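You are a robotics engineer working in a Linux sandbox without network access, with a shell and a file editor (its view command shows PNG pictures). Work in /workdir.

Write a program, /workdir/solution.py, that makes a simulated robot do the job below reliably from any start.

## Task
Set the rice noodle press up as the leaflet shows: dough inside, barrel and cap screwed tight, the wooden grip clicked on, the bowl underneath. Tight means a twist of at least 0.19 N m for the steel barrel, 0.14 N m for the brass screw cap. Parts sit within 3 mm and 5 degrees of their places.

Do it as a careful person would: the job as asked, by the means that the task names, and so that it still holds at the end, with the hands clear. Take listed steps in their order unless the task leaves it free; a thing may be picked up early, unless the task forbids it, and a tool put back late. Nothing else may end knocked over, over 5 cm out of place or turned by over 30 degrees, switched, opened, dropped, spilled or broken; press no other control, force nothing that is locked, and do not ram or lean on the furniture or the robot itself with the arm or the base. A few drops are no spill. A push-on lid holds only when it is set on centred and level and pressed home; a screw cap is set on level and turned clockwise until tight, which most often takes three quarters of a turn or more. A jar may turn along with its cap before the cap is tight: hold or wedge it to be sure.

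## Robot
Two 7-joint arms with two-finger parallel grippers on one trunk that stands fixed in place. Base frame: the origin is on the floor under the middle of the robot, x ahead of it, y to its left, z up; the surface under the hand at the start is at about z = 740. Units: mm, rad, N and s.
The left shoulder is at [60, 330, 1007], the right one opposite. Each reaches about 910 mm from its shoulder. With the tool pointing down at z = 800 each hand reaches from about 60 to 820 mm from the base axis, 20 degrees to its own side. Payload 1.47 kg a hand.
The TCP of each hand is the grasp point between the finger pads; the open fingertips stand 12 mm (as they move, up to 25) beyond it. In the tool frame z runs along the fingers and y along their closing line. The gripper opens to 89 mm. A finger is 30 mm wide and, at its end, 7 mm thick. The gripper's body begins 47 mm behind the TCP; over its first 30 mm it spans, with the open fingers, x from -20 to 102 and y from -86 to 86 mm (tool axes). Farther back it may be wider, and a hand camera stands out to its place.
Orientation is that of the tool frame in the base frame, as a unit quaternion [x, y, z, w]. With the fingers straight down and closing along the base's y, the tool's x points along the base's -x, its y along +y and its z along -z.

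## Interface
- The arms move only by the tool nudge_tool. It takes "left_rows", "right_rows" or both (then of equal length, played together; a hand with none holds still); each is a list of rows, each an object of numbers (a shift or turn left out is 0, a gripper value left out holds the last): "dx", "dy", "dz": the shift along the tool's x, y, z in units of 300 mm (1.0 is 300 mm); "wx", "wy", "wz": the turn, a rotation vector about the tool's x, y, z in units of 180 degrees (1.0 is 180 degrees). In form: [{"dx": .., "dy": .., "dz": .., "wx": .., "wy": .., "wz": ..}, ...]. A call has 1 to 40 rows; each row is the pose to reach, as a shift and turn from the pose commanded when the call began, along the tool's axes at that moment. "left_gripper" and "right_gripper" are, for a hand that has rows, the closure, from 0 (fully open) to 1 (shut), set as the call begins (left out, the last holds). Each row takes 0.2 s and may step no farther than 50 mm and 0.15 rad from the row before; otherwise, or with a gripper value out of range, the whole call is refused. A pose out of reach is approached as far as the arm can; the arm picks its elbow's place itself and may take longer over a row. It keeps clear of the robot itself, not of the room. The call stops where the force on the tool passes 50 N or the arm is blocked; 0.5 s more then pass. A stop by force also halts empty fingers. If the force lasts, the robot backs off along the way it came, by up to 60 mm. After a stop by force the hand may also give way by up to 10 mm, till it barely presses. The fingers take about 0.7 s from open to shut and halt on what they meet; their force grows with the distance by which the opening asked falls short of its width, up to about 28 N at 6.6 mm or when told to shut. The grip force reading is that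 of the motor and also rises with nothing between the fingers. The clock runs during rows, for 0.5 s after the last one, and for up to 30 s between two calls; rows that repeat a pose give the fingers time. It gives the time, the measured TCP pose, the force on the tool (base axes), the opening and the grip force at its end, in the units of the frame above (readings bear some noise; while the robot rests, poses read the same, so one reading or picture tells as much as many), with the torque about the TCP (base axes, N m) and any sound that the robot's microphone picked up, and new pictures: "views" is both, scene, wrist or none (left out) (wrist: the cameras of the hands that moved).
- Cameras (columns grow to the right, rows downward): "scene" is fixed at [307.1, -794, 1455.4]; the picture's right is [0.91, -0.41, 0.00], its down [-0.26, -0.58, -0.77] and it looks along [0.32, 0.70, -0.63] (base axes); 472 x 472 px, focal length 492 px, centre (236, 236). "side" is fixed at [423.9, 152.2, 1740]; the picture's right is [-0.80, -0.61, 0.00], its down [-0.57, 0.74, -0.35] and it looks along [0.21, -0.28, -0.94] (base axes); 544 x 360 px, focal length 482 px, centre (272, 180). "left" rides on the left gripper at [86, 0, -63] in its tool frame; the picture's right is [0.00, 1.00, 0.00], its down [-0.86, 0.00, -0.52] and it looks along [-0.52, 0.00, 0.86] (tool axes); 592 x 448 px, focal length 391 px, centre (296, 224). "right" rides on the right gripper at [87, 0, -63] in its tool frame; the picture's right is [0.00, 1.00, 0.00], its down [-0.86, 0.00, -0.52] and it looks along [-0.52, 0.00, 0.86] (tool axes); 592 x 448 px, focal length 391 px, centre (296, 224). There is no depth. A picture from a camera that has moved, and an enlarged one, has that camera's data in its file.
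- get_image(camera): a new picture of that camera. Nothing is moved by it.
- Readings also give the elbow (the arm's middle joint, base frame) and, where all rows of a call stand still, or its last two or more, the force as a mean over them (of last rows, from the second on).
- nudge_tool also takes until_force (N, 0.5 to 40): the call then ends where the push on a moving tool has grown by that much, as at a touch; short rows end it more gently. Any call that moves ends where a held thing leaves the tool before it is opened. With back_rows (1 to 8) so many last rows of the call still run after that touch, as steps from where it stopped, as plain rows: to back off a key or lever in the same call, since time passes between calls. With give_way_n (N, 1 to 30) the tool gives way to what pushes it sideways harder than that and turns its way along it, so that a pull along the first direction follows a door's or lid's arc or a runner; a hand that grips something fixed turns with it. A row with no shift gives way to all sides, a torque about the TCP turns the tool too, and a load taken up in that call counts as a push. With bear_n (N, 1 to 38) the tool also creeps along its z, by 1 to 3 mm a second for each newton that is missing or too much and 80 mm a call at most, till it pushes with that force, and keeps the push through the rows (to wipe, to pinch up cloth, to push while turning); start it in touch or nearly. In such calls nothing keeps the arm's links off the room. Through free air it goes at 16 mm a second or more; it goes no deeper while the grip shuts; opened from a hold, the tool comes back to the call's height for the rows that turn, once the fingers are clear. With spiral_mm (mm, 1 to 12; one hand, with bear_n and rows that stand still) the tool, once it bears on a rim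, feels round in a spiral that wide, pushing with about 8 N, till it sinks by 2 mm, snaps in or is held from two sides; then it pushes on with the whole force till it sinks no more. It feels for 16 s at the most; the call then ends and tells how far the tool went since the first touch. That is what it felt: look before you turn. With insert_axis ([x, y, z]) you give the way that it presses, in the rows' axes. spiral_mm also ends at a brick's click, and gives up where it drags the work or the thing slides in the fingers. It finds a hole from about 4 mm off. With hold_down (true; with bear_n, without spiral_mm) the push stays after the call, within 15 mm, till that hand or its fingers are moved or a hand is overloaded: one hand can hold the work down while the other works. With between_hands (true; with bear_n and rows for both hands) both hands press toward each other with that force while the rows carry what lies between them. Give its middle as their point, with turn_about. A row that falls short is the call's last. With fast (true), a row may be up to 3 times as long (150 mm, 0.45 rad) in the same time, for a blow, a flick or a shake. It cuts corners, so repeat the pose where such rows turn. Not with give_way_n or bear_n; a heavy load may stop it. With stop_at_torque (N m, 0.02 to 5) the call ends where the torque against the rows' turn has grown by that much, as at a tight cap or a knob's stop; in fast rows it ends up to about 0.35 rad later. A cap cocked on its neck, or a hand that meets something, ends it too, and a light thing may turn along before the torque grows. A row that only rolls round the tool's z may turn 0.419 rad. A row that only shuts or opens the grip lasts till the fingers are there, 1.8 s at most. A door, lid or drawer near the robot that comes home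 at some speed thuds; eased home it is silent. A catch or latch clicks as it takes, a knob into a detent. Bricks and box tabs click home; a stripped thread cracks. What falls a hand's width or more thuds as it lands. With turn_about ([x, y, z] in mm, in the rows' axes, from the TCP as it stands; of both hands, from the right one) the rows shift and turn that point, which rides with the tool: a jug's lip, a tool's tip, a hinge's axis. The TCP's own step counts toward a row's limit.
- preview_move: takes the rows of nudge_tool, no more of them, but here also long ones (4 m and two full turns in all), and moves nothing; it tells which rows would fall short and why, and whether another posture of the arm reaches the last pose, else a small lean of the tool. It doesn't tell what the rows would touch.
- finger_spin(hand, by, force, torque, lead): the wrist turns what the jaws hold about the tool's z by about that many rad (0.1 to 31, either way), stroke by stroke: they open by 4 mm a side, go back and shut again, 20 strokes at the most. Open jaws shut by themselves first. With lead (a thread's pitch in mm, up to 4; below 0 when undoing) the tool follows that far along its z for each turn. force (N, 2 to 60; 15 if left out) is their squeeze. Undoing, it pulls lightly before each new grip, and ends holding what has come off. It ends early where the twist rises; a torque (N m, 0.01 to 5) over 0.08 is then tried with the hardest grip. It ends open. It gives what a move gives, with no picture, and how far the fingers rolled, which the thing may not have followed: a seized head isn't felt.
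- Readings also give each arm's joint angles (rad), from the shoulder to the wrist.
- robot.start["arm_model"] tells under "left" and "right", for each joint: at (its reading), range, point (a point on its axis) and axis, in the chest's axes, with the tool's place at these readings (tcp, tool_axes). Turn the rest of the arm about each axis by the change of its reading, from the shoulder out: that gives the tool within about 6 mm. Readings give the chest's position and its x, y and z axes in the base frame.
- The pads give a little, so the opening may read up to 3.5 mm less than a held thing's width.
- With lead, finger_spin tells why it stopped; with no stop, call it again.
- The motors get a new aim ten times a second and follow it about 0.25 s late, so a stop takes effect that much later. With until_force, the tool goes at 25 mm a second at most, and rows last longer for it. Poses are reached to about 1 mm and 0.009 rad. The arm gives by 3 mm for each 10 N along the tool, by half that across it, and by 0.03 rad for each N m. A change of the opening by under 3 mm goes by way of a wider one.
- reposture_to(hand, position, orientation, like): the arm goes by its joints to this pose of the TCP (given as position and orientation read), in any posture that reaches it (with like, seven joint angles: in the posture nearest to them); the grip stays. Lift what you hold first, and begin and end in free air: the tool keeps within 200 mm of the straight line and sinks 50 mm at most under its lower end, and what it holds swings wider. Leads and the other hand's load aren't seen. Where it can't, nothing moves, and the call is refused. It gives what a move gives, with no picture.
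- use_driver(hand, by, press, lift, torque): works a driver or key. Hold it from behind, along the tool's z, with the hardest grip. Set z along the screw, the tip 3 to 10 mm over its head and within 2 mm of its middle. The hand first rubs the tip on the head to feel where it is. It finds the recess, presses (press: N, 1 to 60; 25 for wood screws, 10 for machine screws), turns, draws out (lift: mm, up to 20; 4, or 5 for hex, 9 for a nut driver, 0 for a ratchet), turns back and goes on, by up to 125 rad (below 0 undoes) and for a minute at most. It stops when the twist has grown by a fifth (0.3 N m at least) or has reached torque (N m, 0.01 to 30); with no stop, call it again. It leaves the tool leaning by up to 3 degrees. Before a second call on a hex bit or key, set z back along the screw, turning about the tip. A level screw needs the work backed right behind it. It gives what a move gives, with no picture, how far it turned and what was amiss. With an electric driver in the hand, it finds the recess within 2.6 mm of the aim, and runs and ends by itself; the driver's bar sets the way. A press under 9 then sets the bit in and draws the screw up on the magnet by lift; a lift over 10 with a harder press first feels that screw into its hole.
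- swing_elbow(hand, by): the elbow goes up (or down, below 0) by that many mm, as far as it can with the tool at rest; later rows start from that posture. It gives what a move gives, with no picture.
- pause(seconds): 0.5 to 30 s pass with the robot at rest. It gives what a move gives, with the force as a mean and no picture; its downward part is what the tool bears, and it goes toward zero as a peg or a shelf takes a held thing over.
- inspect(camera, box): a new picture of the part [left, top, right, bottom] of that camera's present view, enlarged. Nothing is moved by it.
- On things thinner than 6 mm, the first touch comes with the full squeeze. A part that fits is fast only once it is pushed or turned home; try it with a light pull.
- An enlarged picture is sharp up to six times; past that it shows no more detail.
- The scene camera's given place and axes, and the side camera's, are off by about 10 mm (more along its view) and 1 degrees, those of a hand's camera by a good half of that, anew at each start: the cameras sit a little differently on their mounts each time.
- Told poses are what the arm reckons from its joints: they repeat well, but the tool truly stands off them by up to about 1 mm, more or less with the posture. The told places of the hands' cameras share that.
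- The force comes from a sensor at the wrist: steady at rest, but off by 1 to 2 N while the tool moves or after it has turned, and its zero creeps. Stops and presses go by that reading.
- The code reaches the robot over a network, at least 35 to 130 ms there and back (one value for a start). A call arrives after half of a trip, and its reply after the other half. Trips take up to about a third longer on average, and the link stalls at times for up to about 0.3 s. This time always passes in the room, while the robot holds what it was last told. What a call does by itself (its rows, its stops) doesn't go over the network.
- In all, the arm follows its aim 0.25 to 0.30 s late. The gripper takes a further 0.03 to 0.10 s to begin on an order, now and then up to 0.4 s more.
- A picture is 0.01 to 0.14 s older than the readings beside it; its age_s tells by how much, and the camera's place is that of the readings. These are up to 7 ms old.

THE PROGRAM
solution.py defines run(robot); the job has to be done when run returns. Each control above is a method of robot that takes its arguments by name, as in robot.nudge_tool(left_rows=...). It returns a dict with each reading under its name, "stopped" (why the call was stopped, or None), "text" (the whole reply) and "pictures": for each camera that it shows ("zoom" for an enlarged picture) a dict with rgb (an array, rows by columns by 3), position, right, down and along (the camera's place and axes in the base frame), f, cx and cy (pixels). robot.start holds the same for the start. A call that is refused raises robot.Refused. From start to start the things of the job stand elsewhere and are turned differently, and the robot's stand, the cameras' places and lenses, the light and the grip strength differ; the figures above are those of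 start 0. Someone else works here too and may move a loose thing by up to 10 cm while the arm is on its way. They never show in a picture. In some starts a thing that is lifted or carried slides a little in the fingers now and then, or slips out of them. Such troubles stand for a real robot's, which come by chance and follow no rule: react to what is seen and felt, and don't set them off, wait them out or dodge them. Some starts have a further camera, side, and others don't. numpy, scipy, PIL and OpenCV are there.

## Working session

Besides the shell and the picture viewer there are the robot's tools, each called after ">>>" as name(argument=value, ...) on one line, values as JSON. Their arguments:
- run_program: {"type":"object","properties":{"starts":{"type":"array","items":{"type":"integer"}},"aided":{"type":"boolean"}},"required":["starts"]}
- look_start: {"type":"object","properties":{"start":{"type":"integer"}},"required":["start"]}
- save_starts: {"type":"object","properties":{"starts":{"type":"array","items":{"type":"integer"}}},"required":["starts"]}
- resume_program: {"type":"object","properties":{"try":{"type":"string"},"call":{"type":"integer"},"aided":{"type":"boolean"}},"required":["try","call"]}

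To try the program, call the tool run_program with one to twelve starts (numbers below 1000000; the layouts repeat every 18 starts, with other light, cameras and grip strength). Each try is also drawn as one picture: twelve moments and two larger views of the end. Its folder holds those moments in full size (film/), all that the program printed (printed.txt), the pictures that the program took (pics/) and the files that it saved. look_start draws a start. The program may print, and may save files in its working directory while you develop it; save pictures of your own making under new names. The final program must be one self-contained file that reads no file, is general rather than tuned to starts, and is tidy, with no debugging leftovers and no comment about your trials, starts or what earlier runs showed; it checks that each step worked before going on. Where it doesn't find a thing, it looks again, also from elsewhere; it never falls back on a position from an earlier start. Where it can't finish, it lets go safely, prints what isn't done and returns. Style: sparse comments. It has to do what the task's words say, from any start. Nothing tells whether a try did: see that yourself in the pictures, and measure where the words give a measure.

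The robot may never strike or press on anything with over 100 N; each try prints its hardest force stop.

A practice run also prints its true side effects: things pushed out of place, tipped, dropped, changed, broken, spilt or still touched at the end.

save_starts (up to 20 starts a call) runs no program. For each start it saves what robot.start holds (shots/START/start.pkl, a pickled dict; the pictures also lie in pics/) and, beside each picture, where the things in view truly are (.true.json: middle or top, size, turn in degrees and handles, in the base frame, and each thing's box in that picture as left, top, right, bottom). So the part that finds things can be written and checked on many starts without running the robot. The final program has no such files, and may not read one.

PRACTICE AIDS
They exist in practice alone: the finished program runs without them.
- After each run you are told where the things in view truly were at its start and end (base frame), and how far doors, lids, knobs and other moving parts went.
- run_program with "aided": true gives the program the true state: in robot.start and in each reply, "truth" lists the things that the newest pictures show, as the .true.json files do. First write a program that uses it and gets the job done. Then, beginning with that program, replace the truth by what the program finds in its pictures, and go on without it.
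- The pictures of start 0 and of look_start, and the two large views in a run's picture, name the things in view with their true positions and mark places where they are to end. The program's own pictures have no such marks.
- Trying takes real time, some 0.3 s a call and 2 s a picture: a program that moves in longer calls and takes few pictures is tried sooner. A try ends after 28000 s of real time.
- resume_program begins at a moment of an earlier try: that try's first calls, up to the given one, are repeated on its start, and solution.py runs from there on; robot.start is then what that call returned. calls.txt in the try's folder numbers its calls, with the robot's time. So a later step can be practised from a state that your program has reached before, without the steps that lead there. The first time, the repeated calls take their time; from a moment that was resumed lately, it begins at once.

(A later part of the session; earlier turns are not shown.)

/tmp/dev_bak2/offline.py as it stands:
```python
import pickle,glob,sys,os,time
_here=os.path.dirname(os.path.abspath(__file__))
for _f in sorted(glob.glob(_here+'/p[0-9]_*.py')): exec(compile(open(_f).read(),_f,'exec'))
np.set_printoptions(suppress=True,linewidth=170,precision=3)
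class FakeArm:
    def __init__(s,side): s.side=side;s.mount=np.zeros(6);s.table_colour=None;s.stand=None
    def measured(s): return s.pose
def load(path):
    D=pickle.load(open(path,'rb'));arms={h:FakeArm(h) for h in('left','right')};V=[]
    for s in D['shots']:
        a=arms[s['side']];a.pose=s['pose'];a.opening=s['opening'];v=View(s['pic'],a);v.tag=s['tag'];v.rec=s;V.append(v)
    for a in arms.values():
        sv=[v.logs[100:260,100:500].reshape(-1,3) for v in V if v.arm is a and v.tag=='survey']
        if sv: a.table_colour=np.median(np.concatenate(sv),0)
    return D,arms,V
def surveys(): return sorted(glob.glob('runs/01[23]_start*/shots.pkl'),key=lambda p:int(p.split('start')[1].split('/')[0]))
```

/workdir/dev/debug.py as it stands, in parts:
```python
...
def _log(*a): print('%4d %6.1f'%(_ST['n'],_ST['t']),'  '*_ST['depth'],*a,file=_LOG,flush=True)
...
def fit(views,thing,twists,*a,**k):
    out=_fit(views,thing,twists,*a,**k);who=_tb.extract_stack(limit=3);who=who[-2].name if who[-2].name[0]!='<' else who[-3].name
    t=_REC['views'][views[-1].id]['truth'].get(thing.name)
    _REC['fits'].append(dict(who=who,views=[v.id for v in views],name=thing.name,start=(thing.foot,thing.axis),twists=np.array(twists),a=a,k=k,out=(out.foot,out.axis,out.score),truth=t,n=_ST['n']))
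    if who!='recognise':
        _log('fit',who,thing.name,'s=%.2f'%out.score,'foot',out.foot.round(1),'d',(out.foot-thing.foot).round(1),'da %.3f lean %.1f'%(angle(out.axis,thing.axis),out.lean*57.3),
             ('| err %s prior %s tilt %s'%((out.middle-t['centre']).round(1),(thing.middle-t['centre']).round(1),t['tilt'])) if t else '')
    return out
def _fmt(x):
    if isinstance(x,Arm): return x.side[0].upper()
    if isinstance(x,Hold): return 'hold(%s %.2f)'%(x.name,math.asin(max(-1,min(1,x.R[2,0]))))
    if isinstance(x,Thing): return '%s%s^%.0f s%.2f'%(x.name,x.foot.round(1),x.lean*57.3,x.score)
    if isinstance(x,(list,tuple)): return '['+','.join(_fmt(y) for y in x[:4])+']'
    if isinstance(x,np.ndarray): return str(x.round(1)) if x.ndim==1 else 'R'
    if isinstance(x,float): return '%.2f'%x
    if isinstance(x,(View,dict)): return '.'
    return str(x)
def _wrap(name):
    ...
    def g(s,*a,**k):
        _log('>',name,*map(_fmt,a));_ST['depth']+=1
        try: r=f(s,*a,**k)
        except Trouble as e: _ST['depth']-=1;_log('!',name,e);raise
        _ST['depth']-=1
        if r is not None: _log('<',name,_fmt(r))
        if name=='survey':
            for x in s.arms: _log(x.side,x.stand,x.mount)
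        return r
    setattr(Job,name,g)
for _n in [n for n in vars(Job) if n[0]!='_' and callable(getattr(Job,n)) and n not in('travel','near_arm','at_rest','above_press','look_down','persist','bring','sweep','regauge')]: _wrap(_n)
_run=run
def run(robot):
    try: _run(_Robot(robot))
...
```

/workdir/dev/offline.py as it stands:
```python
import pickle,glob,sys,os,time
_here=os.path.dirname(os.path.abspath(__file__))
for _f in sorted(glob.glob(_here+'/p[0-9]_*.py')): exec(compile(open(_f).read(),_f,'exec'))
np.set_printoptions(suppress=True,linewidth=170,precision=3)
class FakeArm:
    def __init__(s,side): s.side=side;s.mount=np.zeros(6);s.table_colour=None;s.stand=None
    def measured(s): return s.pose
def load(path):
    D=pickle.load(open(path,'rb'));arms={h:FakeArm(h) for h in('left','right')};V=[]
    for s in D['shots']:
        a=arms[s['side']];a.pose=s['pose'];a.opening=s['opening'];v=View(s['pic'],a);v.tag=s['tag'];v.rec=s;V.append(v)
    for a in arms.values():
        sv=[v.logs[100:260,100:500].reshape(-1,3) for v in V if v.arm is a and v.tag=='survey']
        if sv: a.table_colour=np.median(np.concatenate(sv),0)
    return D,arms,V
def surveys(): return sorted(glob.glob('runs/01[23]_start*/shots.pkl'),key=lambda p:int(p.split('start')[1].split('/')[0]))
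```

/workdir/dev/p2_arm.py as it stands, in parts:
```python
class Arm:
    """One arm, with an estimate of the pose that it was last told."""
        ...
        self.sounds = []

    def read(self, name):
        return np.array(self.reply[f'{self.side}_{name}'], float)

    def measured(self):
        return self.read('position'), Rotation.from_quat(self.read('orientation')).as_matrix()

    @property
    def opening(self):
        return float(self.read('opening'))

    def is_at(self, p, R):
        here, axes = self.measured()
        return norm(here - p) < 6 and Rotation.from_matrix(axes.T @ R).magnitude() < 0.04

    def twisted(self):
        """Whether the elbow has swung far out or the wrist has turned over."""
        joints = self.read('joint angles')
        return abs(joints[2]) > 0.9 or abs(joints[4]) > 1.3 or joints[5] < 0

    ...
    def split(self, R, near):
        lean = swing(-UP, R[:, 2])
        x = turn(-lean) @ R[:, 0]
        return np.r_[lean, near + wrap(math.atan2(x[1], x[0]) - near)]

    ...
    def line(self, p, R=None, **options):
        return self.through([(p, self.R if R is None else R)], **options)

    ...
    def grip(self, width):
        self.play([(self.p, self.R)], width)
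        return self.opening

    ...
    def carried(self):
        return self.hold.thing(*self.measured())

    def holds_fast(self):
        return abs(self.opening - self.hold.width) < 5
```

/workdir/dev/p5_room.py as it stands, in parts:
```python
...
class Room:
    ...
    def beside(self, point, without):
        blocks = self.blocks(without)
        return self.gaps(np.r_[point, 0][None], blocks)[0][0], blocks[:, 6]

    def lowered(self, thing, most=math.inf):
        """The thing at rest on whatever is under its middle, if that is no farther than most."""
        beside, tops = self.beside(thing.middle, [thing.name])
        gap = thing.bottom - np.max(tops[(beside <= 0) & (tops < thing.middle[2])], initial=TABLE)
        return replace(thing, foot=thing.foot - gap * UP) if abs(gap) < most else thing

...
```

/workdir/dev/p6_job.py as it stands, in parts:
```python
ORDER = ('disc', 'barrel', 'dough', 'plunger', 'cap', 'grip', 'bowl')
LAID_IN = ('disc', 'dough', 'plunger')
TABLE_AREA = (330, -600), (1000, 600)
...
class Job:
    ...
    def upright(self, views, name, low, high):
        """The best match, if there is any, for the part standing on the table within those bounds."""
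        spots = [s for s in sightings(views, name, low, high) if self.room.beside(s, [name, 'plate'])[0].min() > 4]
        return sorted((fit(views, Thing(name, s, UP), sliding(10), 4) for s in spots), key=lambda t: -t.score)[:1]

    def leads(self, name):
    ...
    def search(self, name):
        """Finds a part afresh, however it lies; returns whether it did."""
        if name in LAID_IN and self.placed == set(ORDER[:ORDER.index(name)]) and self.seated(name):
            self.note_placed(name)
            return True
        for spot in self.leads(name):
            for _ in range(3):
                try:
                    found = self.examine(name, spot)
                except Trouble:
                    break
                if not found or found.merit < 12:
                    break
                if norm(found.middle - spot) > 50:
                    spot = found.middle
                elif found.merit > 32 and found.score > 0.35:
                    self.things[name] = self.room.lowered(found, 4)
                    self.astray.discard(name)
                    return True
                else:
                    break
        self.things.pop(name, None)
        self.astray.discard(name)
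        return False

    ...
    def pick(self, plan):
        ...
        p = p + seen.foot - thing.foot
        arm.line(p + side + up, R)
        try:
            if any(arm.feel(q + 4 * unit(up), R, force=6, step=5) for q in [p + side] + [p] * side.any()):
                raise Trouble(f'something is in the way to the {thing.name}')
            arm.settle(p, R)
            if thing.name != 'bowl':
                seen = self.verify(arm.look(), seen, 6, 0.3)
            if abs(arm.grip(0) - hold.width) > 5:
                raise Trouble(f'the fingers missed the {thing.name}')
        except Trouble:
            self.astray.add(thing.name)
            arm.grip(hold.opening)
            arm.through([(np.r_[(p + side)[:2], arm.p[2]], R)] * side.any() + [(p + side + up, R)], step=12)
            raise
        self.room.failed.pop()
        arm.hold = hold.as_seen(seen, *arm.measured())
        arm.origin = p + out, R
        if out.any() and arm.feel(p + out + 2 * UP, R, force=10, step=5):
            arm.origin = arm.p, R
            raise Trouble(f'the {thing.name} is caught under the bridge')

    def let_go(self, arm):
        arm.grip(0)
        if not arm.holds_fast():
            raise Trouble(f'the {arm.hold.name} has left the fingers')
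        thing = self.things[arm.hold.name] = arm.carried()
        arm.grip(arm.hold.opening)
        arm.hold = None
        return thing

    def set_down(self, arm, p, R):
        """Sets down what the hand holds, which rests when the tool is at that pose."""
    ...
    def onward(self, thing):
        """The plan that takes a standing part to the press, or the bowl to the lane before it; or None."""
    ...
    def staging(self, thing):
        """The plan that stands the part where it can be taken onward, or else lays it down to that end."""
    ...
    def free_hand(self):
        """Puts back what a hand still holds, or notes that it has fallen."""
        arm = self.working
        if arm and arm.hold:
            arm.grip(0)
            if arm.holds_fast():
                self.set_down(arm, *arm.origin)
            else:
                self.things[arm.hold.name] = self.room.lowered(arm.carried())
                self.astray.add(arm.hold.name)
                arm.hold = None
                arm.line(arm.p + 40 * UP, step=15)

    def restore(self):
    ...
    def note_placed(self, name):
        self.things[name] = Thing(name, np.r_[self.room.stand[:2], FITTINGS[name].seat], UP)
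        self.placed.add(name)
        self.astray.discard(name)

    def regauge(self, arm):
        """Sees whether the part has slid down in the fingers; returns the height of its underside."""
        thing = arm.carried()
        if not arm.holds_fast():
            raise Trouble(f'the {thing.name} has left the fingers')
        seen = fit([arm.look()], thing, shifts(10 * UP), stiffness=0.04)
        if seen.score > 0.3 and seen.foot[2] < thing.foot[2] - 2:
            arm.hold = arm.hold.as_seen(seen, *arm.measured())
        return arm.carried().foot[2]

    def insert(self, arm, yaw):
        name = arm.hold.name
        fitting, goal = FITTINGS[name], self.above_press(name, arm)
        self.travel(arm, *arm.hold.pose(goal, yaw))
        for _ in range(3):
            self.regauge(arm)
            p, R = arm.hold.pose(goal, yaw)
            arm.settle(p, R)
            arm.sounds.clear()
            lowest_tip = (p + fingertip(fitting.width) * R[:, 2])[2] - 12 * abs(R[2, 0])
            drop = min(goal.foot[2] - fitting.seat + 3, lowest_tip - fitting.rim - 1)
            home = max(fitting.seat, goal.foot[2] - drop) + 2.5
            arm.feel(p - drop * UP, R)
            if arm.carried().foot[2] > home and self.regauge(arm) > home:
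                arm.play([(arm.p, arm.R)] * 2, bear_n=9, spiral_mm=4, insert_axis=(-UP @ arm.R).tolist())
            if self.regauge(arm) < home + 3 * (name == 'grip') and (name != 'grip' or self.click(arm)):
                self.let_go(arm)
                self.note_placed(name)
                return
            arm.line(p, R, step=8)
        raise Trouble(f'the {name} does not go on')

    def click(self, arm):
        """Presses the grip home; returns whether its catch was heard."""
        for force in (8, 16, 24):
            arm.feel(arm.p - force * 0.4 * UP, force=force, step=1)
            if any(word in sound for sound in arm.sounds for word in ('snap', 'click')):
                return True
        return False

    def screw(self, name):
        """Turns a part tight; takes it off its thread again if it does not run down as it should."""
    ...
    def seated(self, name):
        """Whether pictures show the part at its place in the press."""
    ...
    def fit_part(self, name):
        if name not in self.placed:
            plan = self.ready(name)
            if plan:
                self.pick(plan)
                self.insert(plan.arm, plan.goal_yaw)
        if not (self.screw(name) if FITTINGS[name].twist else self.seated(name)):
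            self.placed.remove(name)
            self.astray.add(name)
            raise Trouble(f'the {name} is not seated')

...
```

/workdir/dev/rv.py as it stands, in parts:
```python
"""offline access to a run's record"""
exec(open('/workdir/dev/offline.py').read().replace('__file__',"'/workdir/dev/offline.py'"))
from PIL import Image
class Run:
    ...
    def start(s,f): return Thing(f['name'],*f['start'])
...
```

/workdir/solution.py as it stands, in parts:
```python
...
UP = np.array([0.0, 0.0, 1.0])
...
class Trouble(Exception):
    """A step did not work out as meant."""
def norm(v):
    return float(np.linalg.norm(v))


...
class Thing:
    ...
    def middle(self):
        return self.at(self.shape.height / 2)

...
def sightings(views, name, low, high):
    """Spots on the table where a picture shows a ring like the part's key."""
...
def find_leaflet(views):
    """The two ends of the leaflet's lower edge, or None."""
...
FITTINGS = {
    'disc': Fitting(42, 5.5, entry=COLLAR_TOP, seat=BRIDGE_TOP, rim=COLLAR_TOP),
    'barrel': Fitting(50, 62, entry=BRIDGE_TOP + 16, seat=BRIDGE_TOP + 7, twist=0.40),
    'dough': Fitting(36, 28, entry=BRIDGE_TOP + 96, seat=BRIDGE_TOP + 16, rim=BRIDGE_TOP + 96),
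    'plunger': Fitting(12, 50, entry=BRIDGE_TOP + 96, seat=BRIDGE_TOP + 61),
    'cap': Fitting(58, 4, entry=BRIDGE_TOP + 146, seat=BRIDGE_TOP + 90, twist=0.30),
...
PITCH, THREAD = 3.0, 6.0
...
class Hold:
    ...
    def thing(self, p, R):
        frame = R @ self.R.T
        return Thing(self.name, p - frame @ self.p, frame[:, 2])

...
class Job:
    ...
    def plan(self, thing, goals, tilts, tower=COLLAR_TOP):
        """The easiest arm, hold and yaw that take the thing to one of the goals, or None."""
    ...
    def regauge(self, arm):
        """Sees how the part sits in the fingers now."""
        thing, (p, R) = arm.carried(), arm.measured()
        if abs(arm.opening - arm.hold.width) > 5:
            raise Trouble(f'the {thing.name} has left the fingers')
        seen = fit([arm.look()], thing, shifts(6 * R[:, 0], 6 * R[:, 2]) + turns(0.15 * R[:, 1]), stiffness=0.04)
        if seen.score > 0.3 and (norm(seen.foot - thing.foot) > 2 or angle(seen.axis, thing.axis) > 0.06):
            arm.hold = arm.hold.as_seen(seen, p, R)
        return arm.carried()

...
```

```bash
cd /workdir; grep -h "snap\|click" runs/01[678]_*/log.txt | wc -l; grep -h "> confirm grip" runs/01[678]_*/log.txt | wc -l
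python3 - <<'P'
p='/workdir/dev/p6_job.py';s=open(p).read()
def rep(a,b):
    global s
    assert s.count(a)==1,(s.count(a),a)
    s=s.replace(a,b)
rep('''        spots = [s for s in sightings(views, name, low, high) if self.room.beside(s, [name, 'plate'])[0].min() > 4]
''','''        spots = [s for s in sightings(views, name, low, high)
                 if name == 'bowl' or self.room.beside(s, [name, 'plate'])[0].min() > 4]
''')
rep('''        if name in LAID_IN and self.placed == set(ORDER[:ORDER.index(name)]) and self.seated(name):
            self.note_placed(name)
            return True
''','''        if self.fell_into_place(name):
            self.note_placed(name)
            return True
''')
rep('''    def regauge(self, arm):''','''    def fell_into_place(self, name):
        due = name in LAID_IN and name in self.things and self.placed == set(ORDER[:ORDER.index(name)])
        return due and norm(self.things[name].middle[:2] - self.room.stand[:2]) < 60 and self.seated(name)

    def regauge(self, arm):''')
rep('''        arm.grip(0)
        if not arm.holds_fast():
            raise Trouble(f'the {arm.hold.name} has left the fingers')
''','''        if arm.empty:
            raise Trouble(f'the {arm.hold.name} has left the fingers')
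''')
rep('''            if arm.holds_fast():
                self.set_down(arm, *arm.origin)
            else:
                self.things[arm.hold.name] = self.room.lowered(arm.carried())
                self.astray.add(arm.hold.name)
                arm.hold = None
                arm.line(arm.p + 40 * UP, step=15)
''','''            if arm.empty:
                self.things[arm.hold.name] = self.room.lowered(arm.carried())
                self.astray.add(arm.hold.name)
                arm.hold = None
                arm.line(arm.p + 40 * UP, step=15)
            else:
                self.set_down(arm, *arm.origin)
''')
rep('''        if not arm.holds_fast():
            raise Trouble(f'the {thing.name} has left the fingers')
''','''        if abs(arm.opening - arm.hold.width) > 5:
            raise Trouble(f'the {thing.name} has slipped')
''')
rep('''            if self.regauge(arm) < home + 3 * (name == 'grip') and (name != 'grip' or self.click(arm)):
''','''            if name == 'grip' and self.click(arm) or self.regauge(arm) < home:
''')
rep('''        arm.grip(hold.opening)
        return tight
''','''        arm.grip(hold.opening)
        self.things[name] = replace(thing, foot=thing.foot - THREAD * tight * UP)
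        return tight
''')
rep('''        if not (self.screw(name) if FITTINGS[name].twist else self.seated(name)):
''','''        if FITTINGS[name].twist and not self.screw(name) or name in LAID_IN and not self.seated(name):
''')
open(p,'w').write(s)
p='/workdir/dev/p2_arm.py';s=open(p).read()
rep('''
    def holds_fast(self):
        return abs(self.opening - self.hold.width) < 5
''','')
rep('''    def is_at(self, p, R):''','''    @property
    def empty(self):
        return self.opening < 1.5

    def is_at(self, p, R):''')
open(p,'w').write(s)
p='/workdir/dev/debug.py';s=open(p).read()
rep("""    t=_REC['views'][views[-1].id]['truth'].get(thing.name)
""","""    if who=='any_pose': return out
    t=_REC['views'][views[-1].id]['truth'].get(thing.name)
""")
rep("if who!='recognise':","if who not in('upright','examine'):")
rep("'s=%.2f'%out.score,","'s=%.2f m=%.0f'%(out.score,out.merit),")
rep("""    if isinstance(x,Hold): return 'hold(%s %.2f)'%(x.name,math.asin(max(-1,min(1,x.R[2,0]))))
""","""    if isinstance(x,Plan): return 'plan(%s %s yaw %.1f cost %.1f -> %s)'%(_fmt(x.arm),_fmt(x.hold),x.start_yaw,x.cost,_fmt(x.goal))
    if isinstance(x,Hold): return 'hold(%s %.2f o%.0f)'%(x.name,math.atan2(x.R[2,0],-x.R[2,2]),x.opening)
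""")
rep("""'%s%s^%.0f s%.2f'%(x.name,x.foot.round(1),x.lean*57.3,x.score)""","""'%s%s^%.0f s%.2f m%.0f'%(x.name,x.foot.round(1),x.lean*57.3,x.score,x.merit)""")
rep("""        if r is not None: _log('<',name,_fmt(r))
""","""        if r is not None and name!='ready':
            t=_ST['truth'].get(a[0]) if name=='examine' else None
            _log('<',name,_fmt(r),('| err %s tilt %s age %d'%((r.middle-t['centre']).round(1),t['tilt'],_ST['n']-t['n'])) if t else '')
""")
rep("""        if name=='survey':
""","""        if name=='survey':
            _log(*[_fmt(t) for t in s.things.values()])
""")
rep("""('travel','near_arm','at_rest','above_press','look_down','persist','bring','sweep','regauge')""",
    """('travel','near_arm','press_arm','above_press','look_down','persist','sweep','regauge','upright','leads','verify','restore','free_hand','park','note_placed','fell_into_place','let_go','move')""")
rep("except Trouble as e: _ST['depth']-=1;_log('!',name,e);raise","except Exception as e: _ST['depth']-=1;_log('!',name,e);raise")
rep("_run=run\n","_JOB=[];_ji=Job.__init__\ndef _jinit(s,r): _ji(s,r);_JOB.append(s)\nJob.__init__=_jinit\n_run=run\n")
open(p,'w').write(s)
P
cat > dev/inject.py <<'E'

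# drops on purpose, to practise the recovery
_through=Arm.through;_DROPPED=collections.Counter();_RNG=[]
def _thr(s,corners,*a,**k):
    if not _RNG: _RNG.append(np.random.default_rng(int(abs(s.robot.start['left_position'][0])*100)+int(s.robot.start['pictures']['left']['f']*100)+INJECT_SEED))
    rng=_RNG[0]
    if s.hold and len(corners)>3 and not _DROPPED[s.hold.name] and rng.random()<INJECT.get(s.hold.name,0):
        _DROPPED[s.hold.name]+=1;n=int(rng.integers(1,len(corners)-1))
        _through(s,corners[:n],*a,**k);_log('INJECT',s.hold.name,n,len(corners),s.carried().foot)
        _through(s,corners[n:n+2],width=s.hold.width+10);s.grip(0)
        return 'injected'
    return _through(s,corners,*a,**k)
Arm.through=_thr
E
cat > dev/build.sh <<'E'
#!/bin/bash
# build.sh [final] [extra.py ...] [python statement ...]
cd /workdir
python3 - "$@" <<'P'
import glob,sys
s='\n\n\n'.join(open(f).read().strip('\n') for f in sorted(glob.glob('dev/p[0-9]_*.py')))+'\n'
if 'final' not in sys.argv:
    s+=open('dev/debug.py').read()
    for a in sys.argv[1:]: s+=(open('dev/'+a).read() if a.endswith('.py') else a)+'\n'
open('solution.py','w').write(s);compile(s,'solution.py','exec');print(len(s.split('\n')),'lines')
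P
E
cat > dev/x_seated.py <<'E'

# negative samples for the seat check
_fp=Job.fit_part
def _fit_part(s,name):
    if name in LAID_IN and name not in s.placed and not (s.working and s.working.hold): _log('NEGATIVE',s.seated(name))
    return _fp(s,name)
Job.fit_part=_fit_part
E
cat > /tmp/t5.py <<'E'
exec(open('dev/offline.py').read().replace('__file__',"'dev/offline.py'"))
CAL=pickle.load(open('dev/cal.pkl','rb'))
class Rb: start=pickle.load(open('shots/0/start.pkl','rb'))
for path in surveys():
    D,arms,V=load(path);t0=time.time();J=Job(Rb)
    for a in J.arms: a.mount,a.stand=CAL[path,a.side];arms[a.side].mount=a.mount;arms[a.side].stand=a.stand
    vs=[v for v in V if v.tag=='survey'];J.room.stand=a.stand;J.room.leaflet=find_leaflet(vs)
    for k in ('plate','bowl','cap','disc','grip','barrel','plunger','dough'):
        for t in J.upright(vs,k,*TABLE_AREA): J.things[k]=t
    out=[]
    pl=J.things['plate'].foot-[*a.stand[:2],0]
    for k in ORDER:
        t=J.things.get(k)
        if not t: out.append(k+' MISSING');continue
        if k=='bowl':
            for n in ORDER[:-1]: J.note_placed(n)
        P=J.onward(t);m=''
        if not P: m='*';P=J.staging(t)
        out.append('%s%s %s'%(m,k[:3],'NONE' if not P else '%s %.2f/%.0f c%.1f'%(P.arm.side[0],math.atan2(P.hold.R[2,0],-P.hold.R[2,2]),P.hold.opening-P.hold.width,P.cost)))
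    print(path.split('start')[1][:2],'|'.join(out),pl[:2].round(),round(time.time()-t0,1))
E
python3 /tmp/t5.py
```

```text
13
13
0/ dis l 0.32/15 c0.4|bar r 0.00/15 c0.0|dou r 0.08/15 c0.0|plu r 0.16/15 c0.1|cap r 0.08/15 c0.0|gri r 0.40/15 c3.0|bow r -0.00/24 c0.9 [ 34. 241.] 4.2
1/ dis l 0.08/15 c0.0|bar l 0.24/15 c2.1|dou l 0.24/15 c0.2|plu r 0.24/15 c0.2|cap r 0.24/15 c0.2|gri r 0.32/15 c0.3|bow r -0.00/24 c0.9 [102. 202.] 4.6
2/ dis l 0.08/15 c0.0|bar l 0.16/15 c0.1|dou l 0.16/15 c0.2|plu l 0.24/15 c0.2|cap r 0.24/15 c0.2|*gri r 0.96/15 c5.2|bow r -0.00/24 c0.9 [-13. 227.] 7.4
3/ dis l 0.16/15 c0.1|bar l 0.32/15 c0.3|dou l 0.32/15 c0.3|plu r 0.40/15 c0.7|cap r 0.16/15 c0.1|gri r 0.16/15 c0.1|bow r -0.00/24 c0.9 [ 71. 265.] 4.4
4/ dis l 0.32/15 c1.5|bar l 0.32/15 c0.3|*dou r 0.18/15 c0.2|plu r 0.08/15 c0.0|cap r 0.08/15 c0.0|gri r 0.16/15 c0.1|bow r 0.12/24 c0.9 [ 81. 211.] 6.8
5/ dis l 0.08/15 c0.0|bar l 0.16/15 c0.1|dou l 0.24/15 c0.2|plu l 0.40/8 c7.3|cap l 0.24/15 c0.2|gri r 0.24/15 c0.2|bow r -0.00/24 c0.9 [ 81. 212.] 5.2
6/ dis l 0.40/15 c1.3|bar l 0.08/15 c0.0|dou l 0.16/15 c0.1|plu l 0.16/15 c0.1|cap r 0.32/15 c0.3|gri r 0.32/15 c0.3|bow r 0.12/24 c0.9 [ 80. 210.] 4.9
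7/ dis r 0.08/15 c0.0|bar r 0.24/15 c0.2|dou r 0.08/15 c0.0|plu r 0.08/15 c0.0|cap r 0.08/15 c0.0|gri r 0.40/15 c6.2|bow r -0.00/24 c0.9 [ 81. 209.] 5.0
8/ dis l 0.08/15 c0.0|bar l 0.00/15 c0.0|dou l 0.00/15 c0.0|plu l 0.40/15 c1.4|cap l 0.00/15 c0.0|gri l 0.24/15 c0.2|bow l -0.00/24 c0.9 [ 81. 211.] 4.4
9/ dis l 0.08/15 c0.1|bar l 0.00/15 c0.0|dou l 0.00/15 c0.0|plu l 0.00/15 c0.0|cap l 0.00/15 c0.0|gri l 0.16/15 c0.2|bow r 0.12/24 c0.9 [ 80. 210.] 4.0
10 dis l 0.32/15 c0.3|bar l 0.08/15 c0.0|*dou l 0.00/15 c6.6|plu l 0.16/15 c0.1|cap r 0.32/15 c0.4|gri r 0.32/15 c0.3|bow r -0.00/24 c0.9 [ 81. 210.] 7.1
11 dis l 0.16/15 c0.1|bar l 0.00/15 c0.0|dou l 0.08/15 c0.0|plu l 0.40/15 c0.5|cap l 0.08/15 c0.0|gri l 0.40/15 c6.2|bow r -0.00/24 c0.9 [ 80. 212.] 5.0
12 dis l 0.08/15 c0.0|bar l 0.16/15 c0.1|dou l 0.24/15 c0.2|plu l 0.40/15 c0.8|cap r 0.24/15 c0.2|gri r 0.24/15 c0.2|bow r 0.12/24 c0.9 [ 80. 210.] 5.1
13 dis l 0.08/15 c0.0|bar l 0.16/15 c0.1|dou l 0.40/15 c0.8|plu l 0.24/15 c0.2|cap l 0.24/15 c0.2|gri r 0.24/15 c0.2|bow r -0.00/24 c0.9 [ 81. 211.] 5.1
14 dis l 0.08/15 c0.0|bar l 0.32/15 c0.5|dou r 0.24/15 c0.2|plu l 0.24/15 c0.2|cap l 0.24/15 c0.2|gri r 0.24/15 c0.2|bow r -0.00/24 c0.9 [ 79. 211.] 7.1
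15 dis l 0.08/15 c0.0|bar r 0.16/15 c0.1|dou l 0.24/15 c0.2|plu r 0.24/15 c0.2|*cap l 0.18/15 c6.2|gri r 0.24/15 c0.2|bow r -0.00/24 c0.9 [  6. 178.] 7.3
16 dis l 0.08/15 c0.0|bar r 0.16/15 c0.1|dou l 0.24/15 c0.2|plu l 0.24/15 c0.4|cap r 0.24/15 c0.2|gri r 0.24/15 c0.2|bow r 0.24/24 c1.2 [ 80. 210.] 3.9
17 dis l 0.24/15 c1.9|bar r 0.16/15 c0.1|dou l 0.24/15 c0.2|plu l 0.24/15 c0.2|cap r 0.24/15 c0.2|gri l 0.24/15 c0.4|bow r -0.00/24 c0.9 [ 80. 210.] 3.9
```

```bash
cd /workdir; dev/build.sh x_seated.py
```

```text
1602 lines
```

>>> run_program(starts=[2,5,8,12,14,15], aided=true)

```text
start 2: the program ran to its end; ended at 140 s after 43 calls; force stops 0; side effects: none; picture: runs/020_start2/film.png
truly, at the start (base frame, mm): brass noodle disc middle [461.0, 244.0, 748.0], turned 25.0 degrees; roll of rice dough middle [642.0, 142.0, 758.0], turned -178.0 degrees; press plunger middle [524.0, -118.0, 782.0], turned -159.0 degrees; blue-rimmed rice bowl middle [624.0, -447.0, 763.0], turned -151.0 degrees; steel barrel middle [691.0, 334.0, 787.0], turned 164.0 degrees; brass screw cap middle [596.0, -263.0, 750.0], turned -106.0 degrees; wooden palm grip middle [917.0, -286.0, 759.0], turned -123.0 degrees; blue dough plate middle [638.0, 228.0, 742.0], turned -99.0 degrees
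truly, at the end (base frame, mm): brass noodle disc middle [461.0, 244.0, 748.0], turned 25.0 degrees; roll of rice dough middle [642.0, 142.0, 758.0], turned -178.0 degrees; press plunger middle [524.0, -118.0, 782.0], turned -159.0 degrees; blue-rimmed rice bowl middle [624.0, -447.0, 763.0], turned -151.0 degrees; steel barrel middle [691.0, 334.0, 787.0], turned 164.0 degrees; brass screw cap middle [596.0, -263.0, 750.0], turned -106.0 degrees; wooden palm grip middle [917.0, -286.0, 759.0], turned -123.0 degrees; leaflet middle [921.0, -9.0, 873.0], turned -87.0 degrees
~~~~~^^^^^^
  File "solution.py", line 1572, in g
    try: r=f(s,*a,**k)
           ~^^^^^^^^^^
  File "solution.py", line 1217, in pick
    if any(arm.feel(q + 4 * unit(up), R, force=6, step=5) for q in [p + side] + [p] * side.any()):
                                                                                ~~~~^~~~~~~~~~~~
TypeError: can't multiply sequence by non-int of type 'numpy.bool'

t 140 calls 43

start 5: the program ran to its end; ended at 184 s after 67 calls; force stops 0; side effects: none; picture: runs/020_start5/film.png
truly, at the start (base frame, mm): brass noodle disc middle [582.0, 225.0, 748.0], turned 52.0 degrees; roll of rice dough middle [751.0, 111.0, 762.0], turned -161.0 degrees; press plunger middle [711.0, 19.0, 782.0], turned 146.0 degrees; blue-rimmed rice bowl middle [506.0, -373.0, 763.0], turned -175.0 degrees; steel barrel middle [696.0, 339.0, 787.0], turned 20.0 degrees; brass screw cap middle [539.0, -90.0, 750.0], turned 177.0 degrees; wooden palm grip middle [689.0, -192.0, 759.0], turned 129.0 degrees; blue dough plate middle [730.0, 210.0, 742.0], turned -90.0 degrees
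truly, at the end (base frame, mm): brass noodle disc middle [513.0, 241.0, 748.0], turned 48.0 degrees; roll of rice dough middle [751.0, 111.0, 762.0], turned -161.0 degrees; press plunger middle [711.0, 19.0, 782.0], turned 146.0 degrees; blue-rimmed rice bowl middle [506.0, -373.0, 763.0], turned -175.0 degrees; steel barrel middle [696.0, 339.0, 787.0], turned 20.0 degrees; brass screw cap middle [539.0, -90.0, 750.0], turned 177.0 degrees; wooden palm grip middle [689.0, -192.0, 759.0], turned 129.0 degrees; blue dough plate middle [730.0, 210.0, 742.0], turned -90.0 degrees; leaflet middle [924.0, 71.0, 873.0], turned -82.0 degrees
~~~~~^^^^^^
  File "solution.py", line 1572, in g
    try: r=f(s,*a,**k)
           ~^^^^^^^^^^
  File "solution.py", line 1217, in pick
    if any(arm.feel(q + 4 * unit(up), R, force=6, step=5) for q in [p + side] + [p] * side.any()):
                                                                                ~~~~^~~~~~~~~~~~
TypeError: can't multiply sequence by non-int of type 'numpy.bool'

t 184 calls 67

start 8: the program ran to its end; ended at 112 s after 46 calls; force stops 0; side effects: none; picture: runs/020_start8/film.png
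truly, at the start (base frame, mm): brass noodle disc middle [749.0, 332.0, 748.0], turned -84.0 degrees; roll of rice dough middle [449.0, 480.0, 762.0], turned -111.0 degrees; press plunger middle [807.0, 58.0, 782.0], turned 71.0 degrees; blue-rimmed rice bowl middle [573.0, -87.0, 763.0], turned -176.0 degrees; steel barrel middle [585.0, 311.0, 787.0], turned -159.0 degrees; brass screw cap middle [598.0, 96.0, 750.0], turned 76.0 degrees; wooden palm grip middle [769.0, 178.0, 759.0], turned 171.0 degrees
truly, at the end (base frame, mm): brass noodle disc middle [749.0, 332.0, 748.0], turned -84.0 degrees; roll of rice dough middle [449.0, 480.0, 762.0], turned -111.0 degrees; press plunger middle [807.0, 58.0, 782.0], turned 71.0 degrees; blue-rimmed rice bowl middle [573.0, -87.0, 763.0], turned -176.0 degrees; steel barrel middle [585.0, 311.0, 787.0], turned -159.0 degrees; brass screw cap middle [598.0, 96.0, 750.0], turned 76.0 degrees; wooden palm grip middle [769.0, 178.0, 759.0], turned 171.0 degrees; leaflet middle [943.0, 348.0, 873.0], turned -97.0 degrees; blue dough plate middle [730.0, 510.0, 742.0], turned -90.0 degrees
~~~~~^^^^^^
  File "solution.py", line 1572, in g
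    try: r=f(s,*a,**k)
           ~^^^^^^^^^^
  File "solution.py", line 1217, in pick
    if any(arm.feel(q + 4 * unit(up), R, force=6, step=5) for q in [p + side] + [p] * side.any()):
                                                                                ~~~~^~~~~~~~~~~~
TypeError: can't multiply sequence by non-int of type 'numpy.bool'

t 112 calls 46

start 12: the program ran to its end; ended at 186 s after 68 calls; force stops 0; side effects: none; picture: runs/020_start12/film.png
truly, at the start (base frame, mm): brass noodle disc middle [621.0, 256.0, 748.0], turned -165.0 degrees; roll of rice dough middle [557.0, 183.0, 762.0], turned 120.0 degrees; press plunger middle [747.0, 46.0, 782.0], turned 77.0 degrees; blue-rimmed rice bowl middle [743.0, -359.0, 763.0], turned -160.0 degrees; steel barrel middle [503.0, 329.0, 787.0], turned -76.0 degrees; brass screw cap middle [740.0, -194.0, 750.0], turned 157.0 degrees; wooden palm grip middle [487.0, -302.0, 759.0], turned -118.0 degrees
truly, at the end (base frame, mm): brass noodle disc middle [619.0, 188.0, 748.0], turned -160.0 degrees; roll of rice dough middle [557.0, 183.0, 762.0], turned 120.0 degrees; press plunger middle [747.0, 46.0, 782.0], turned 77.0 degrees; blue-rimmed rice bowl middle [743.0, -359.0, 763.0], turned -160.0 degrees; steel barrel middle [503.0, 329.0, 787.0], turned -76.0 degrees; brass screw cap middle [740.0, -194.0, 750.0], turned 157.0 degrees; wooden palm grip middle [487.0, -302.0, 759.0], turned -118.0 degrees; blue dough plate middle [730.0, 210.0, 742.0], turned -90.0 degrees; leaflet middle [936.0, -50.0, 873.0], turned -88.0 degrees
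~~~~~^^^^^^
  File "solution.py", line 1572, in g
    try: r=f(s,*a,**k)
           ~^^^^^^^^^^
  File "solution.py", line 1217, in pick
    if any(arm.feel(q + 4 * unit(up), R, force=6, step=5) for q in [p + side] + [p] * side.any()):
                                                                                ~~~~^~~~~~~~~~~~
TypeError: can't multiply sequence by non-int of type 'numpy.bool'

t 186 calls 68

start 14: the program ran to its end; ended at 114 s after 45 calls; force stops 0; side effects: none; picture: runs/020_start14/film.png
truly, at the start (base frame, mm): brass noodle disc middle [602.0, 168.0, 748.0], turned -140.0 degrees; roll of rice dough middle [472.0, 272.0, 762.0], turned -133.0 degrees; press plunger middle [503.0, 70.0, 782.0], turned -81.0 degrees; blue-rimmed rice bowl middle [532.0, -268.0, 763.0], turned -140.0 degrees; steel barrel middle [755.0, 26.0, 787.0], turned -116.0 degrees; brass screw cap middle [514.0, -31.0, 750.0], turned -69.0 degrees; wooden palm grip middle [714.0, -195.0, 759.0], turned 151.0 degrees; blue dough plate middle [730.0, 210.0, 742.0], turned -90.0 degrees
truly, at the end (base frame, mm): brass noodle disc middle [602.0, 168.0, 748.0], turned -140.0 degrees; roll of rice dough middle [472.0, 272.0, 762.0], turned -133.0 degrees; press plunger middle [503.0, 70.0, 782.0], turned -81.0 degrees; blue-rimmed rice bowl middle [532.0, -268.0, 763.0], turned -140.0 degrees; steel barrel middle [755.0, 26.0, 787.0], turned -116.0 degrees; brass screw cap middle [514.0, -31.0, 750.0], turned -69.0 degrees; wooden palm grip middle [714.0, -195.0, 759.0], turned 151.0 degrees; blue dough plate middle [730.0, 210.0, 742.0], turned -90.0 degrees; leaflet middle [928.0, 120.0, 873.0], turned -91.0 degrees
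~~~~~^^^^^^
  File "solution.py", line 1572, in g
    try: r=f(s,*a,**k)
           ~^^^^^^^^^^
  File "solution.py", line 1217, in pick
    if any(arm.feel(q + 4 * unit(up), R, force=6, step=5) for q in [p + side] + [p] * side.any()):
                                                                                ~~~~^~~~~~~~~~~~
TypeError: can't multiply sequence by non-int of type 'numpy.bool'

t 114 calls 45

start 15: the program ran to its end; ended at 107 s after 41 calls; force stops 0; side effects: none; picture: runs/020_start15/film.png
truly, at the start (base frame, mm): brass noodle disc middle [607.0, 299.0, 748.0], turned -79.0 degrees; roll of rice dough middle [603.0, 191.0, 766.0], turned 56.0 degrees; press plunger middle [763.0, -122.0, 782.0], turned -2.0 degrees; blue-rimmed rice bowl middle [662.0, -362.0, 763.0], turned 47.0 degrees; steel barrel middle [495.0, 218.0, 787.0], turned -20.0 degrees; brass screw cap middle [740.0, 17.0, 750.0], turned 87.0 degrees; wooden palm grip middle [522.0, 59.0, 759.0], turned 138.0 degrees; blue dough plate middle [656.0, 177.0, 742.0], turned -92.0 degrees
truly, at the end (base frame, mm): brass noodle disc middle [607.0, 299.0, 748.0], turned -79.0 degrees; roll of rice dough middle [603.0, 191.0, 766.0], turned 56.0 degrees; press plunger middle [763.0, -122.0, 782.0], turned -2.0 degrees; blue-rimmed rice bowl middle [662.0, -362.0, 763.0], turned 47.0 degrees; steel barrel middle [495.0, 218.0, 787.0], turned -20.0 degrees; brass screw cap middle [740.0, 17.0, 750.0], turned 87.0 degrees; wooden palm grip middle [522.0, 59.0, 759.0], turned 138.0 degrees; blue dough plate middle [656.0, 177.0, 742.0], turned -92.0 degrees; leaflet middle [919.0, -76.0, 873.0], turned -91.0 degrees
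~~~~~^^^^^^
  File "solution.py", line 1572, in g
    try: r=f(s,*a,**k)
           ~^^^^^^^^^^
  File "solution.py", line 1217, in pick
    if any(arm.feel(q + 4 * unit(up), R, force=6, step=5) for q in [p + side] + [p] * side.any()):
                                                                                ~~~~^~~~~~~~~~~~
TypeError: can't multiply sequence by non-int of type 'numpy.bool'

t 107 calls 41
```

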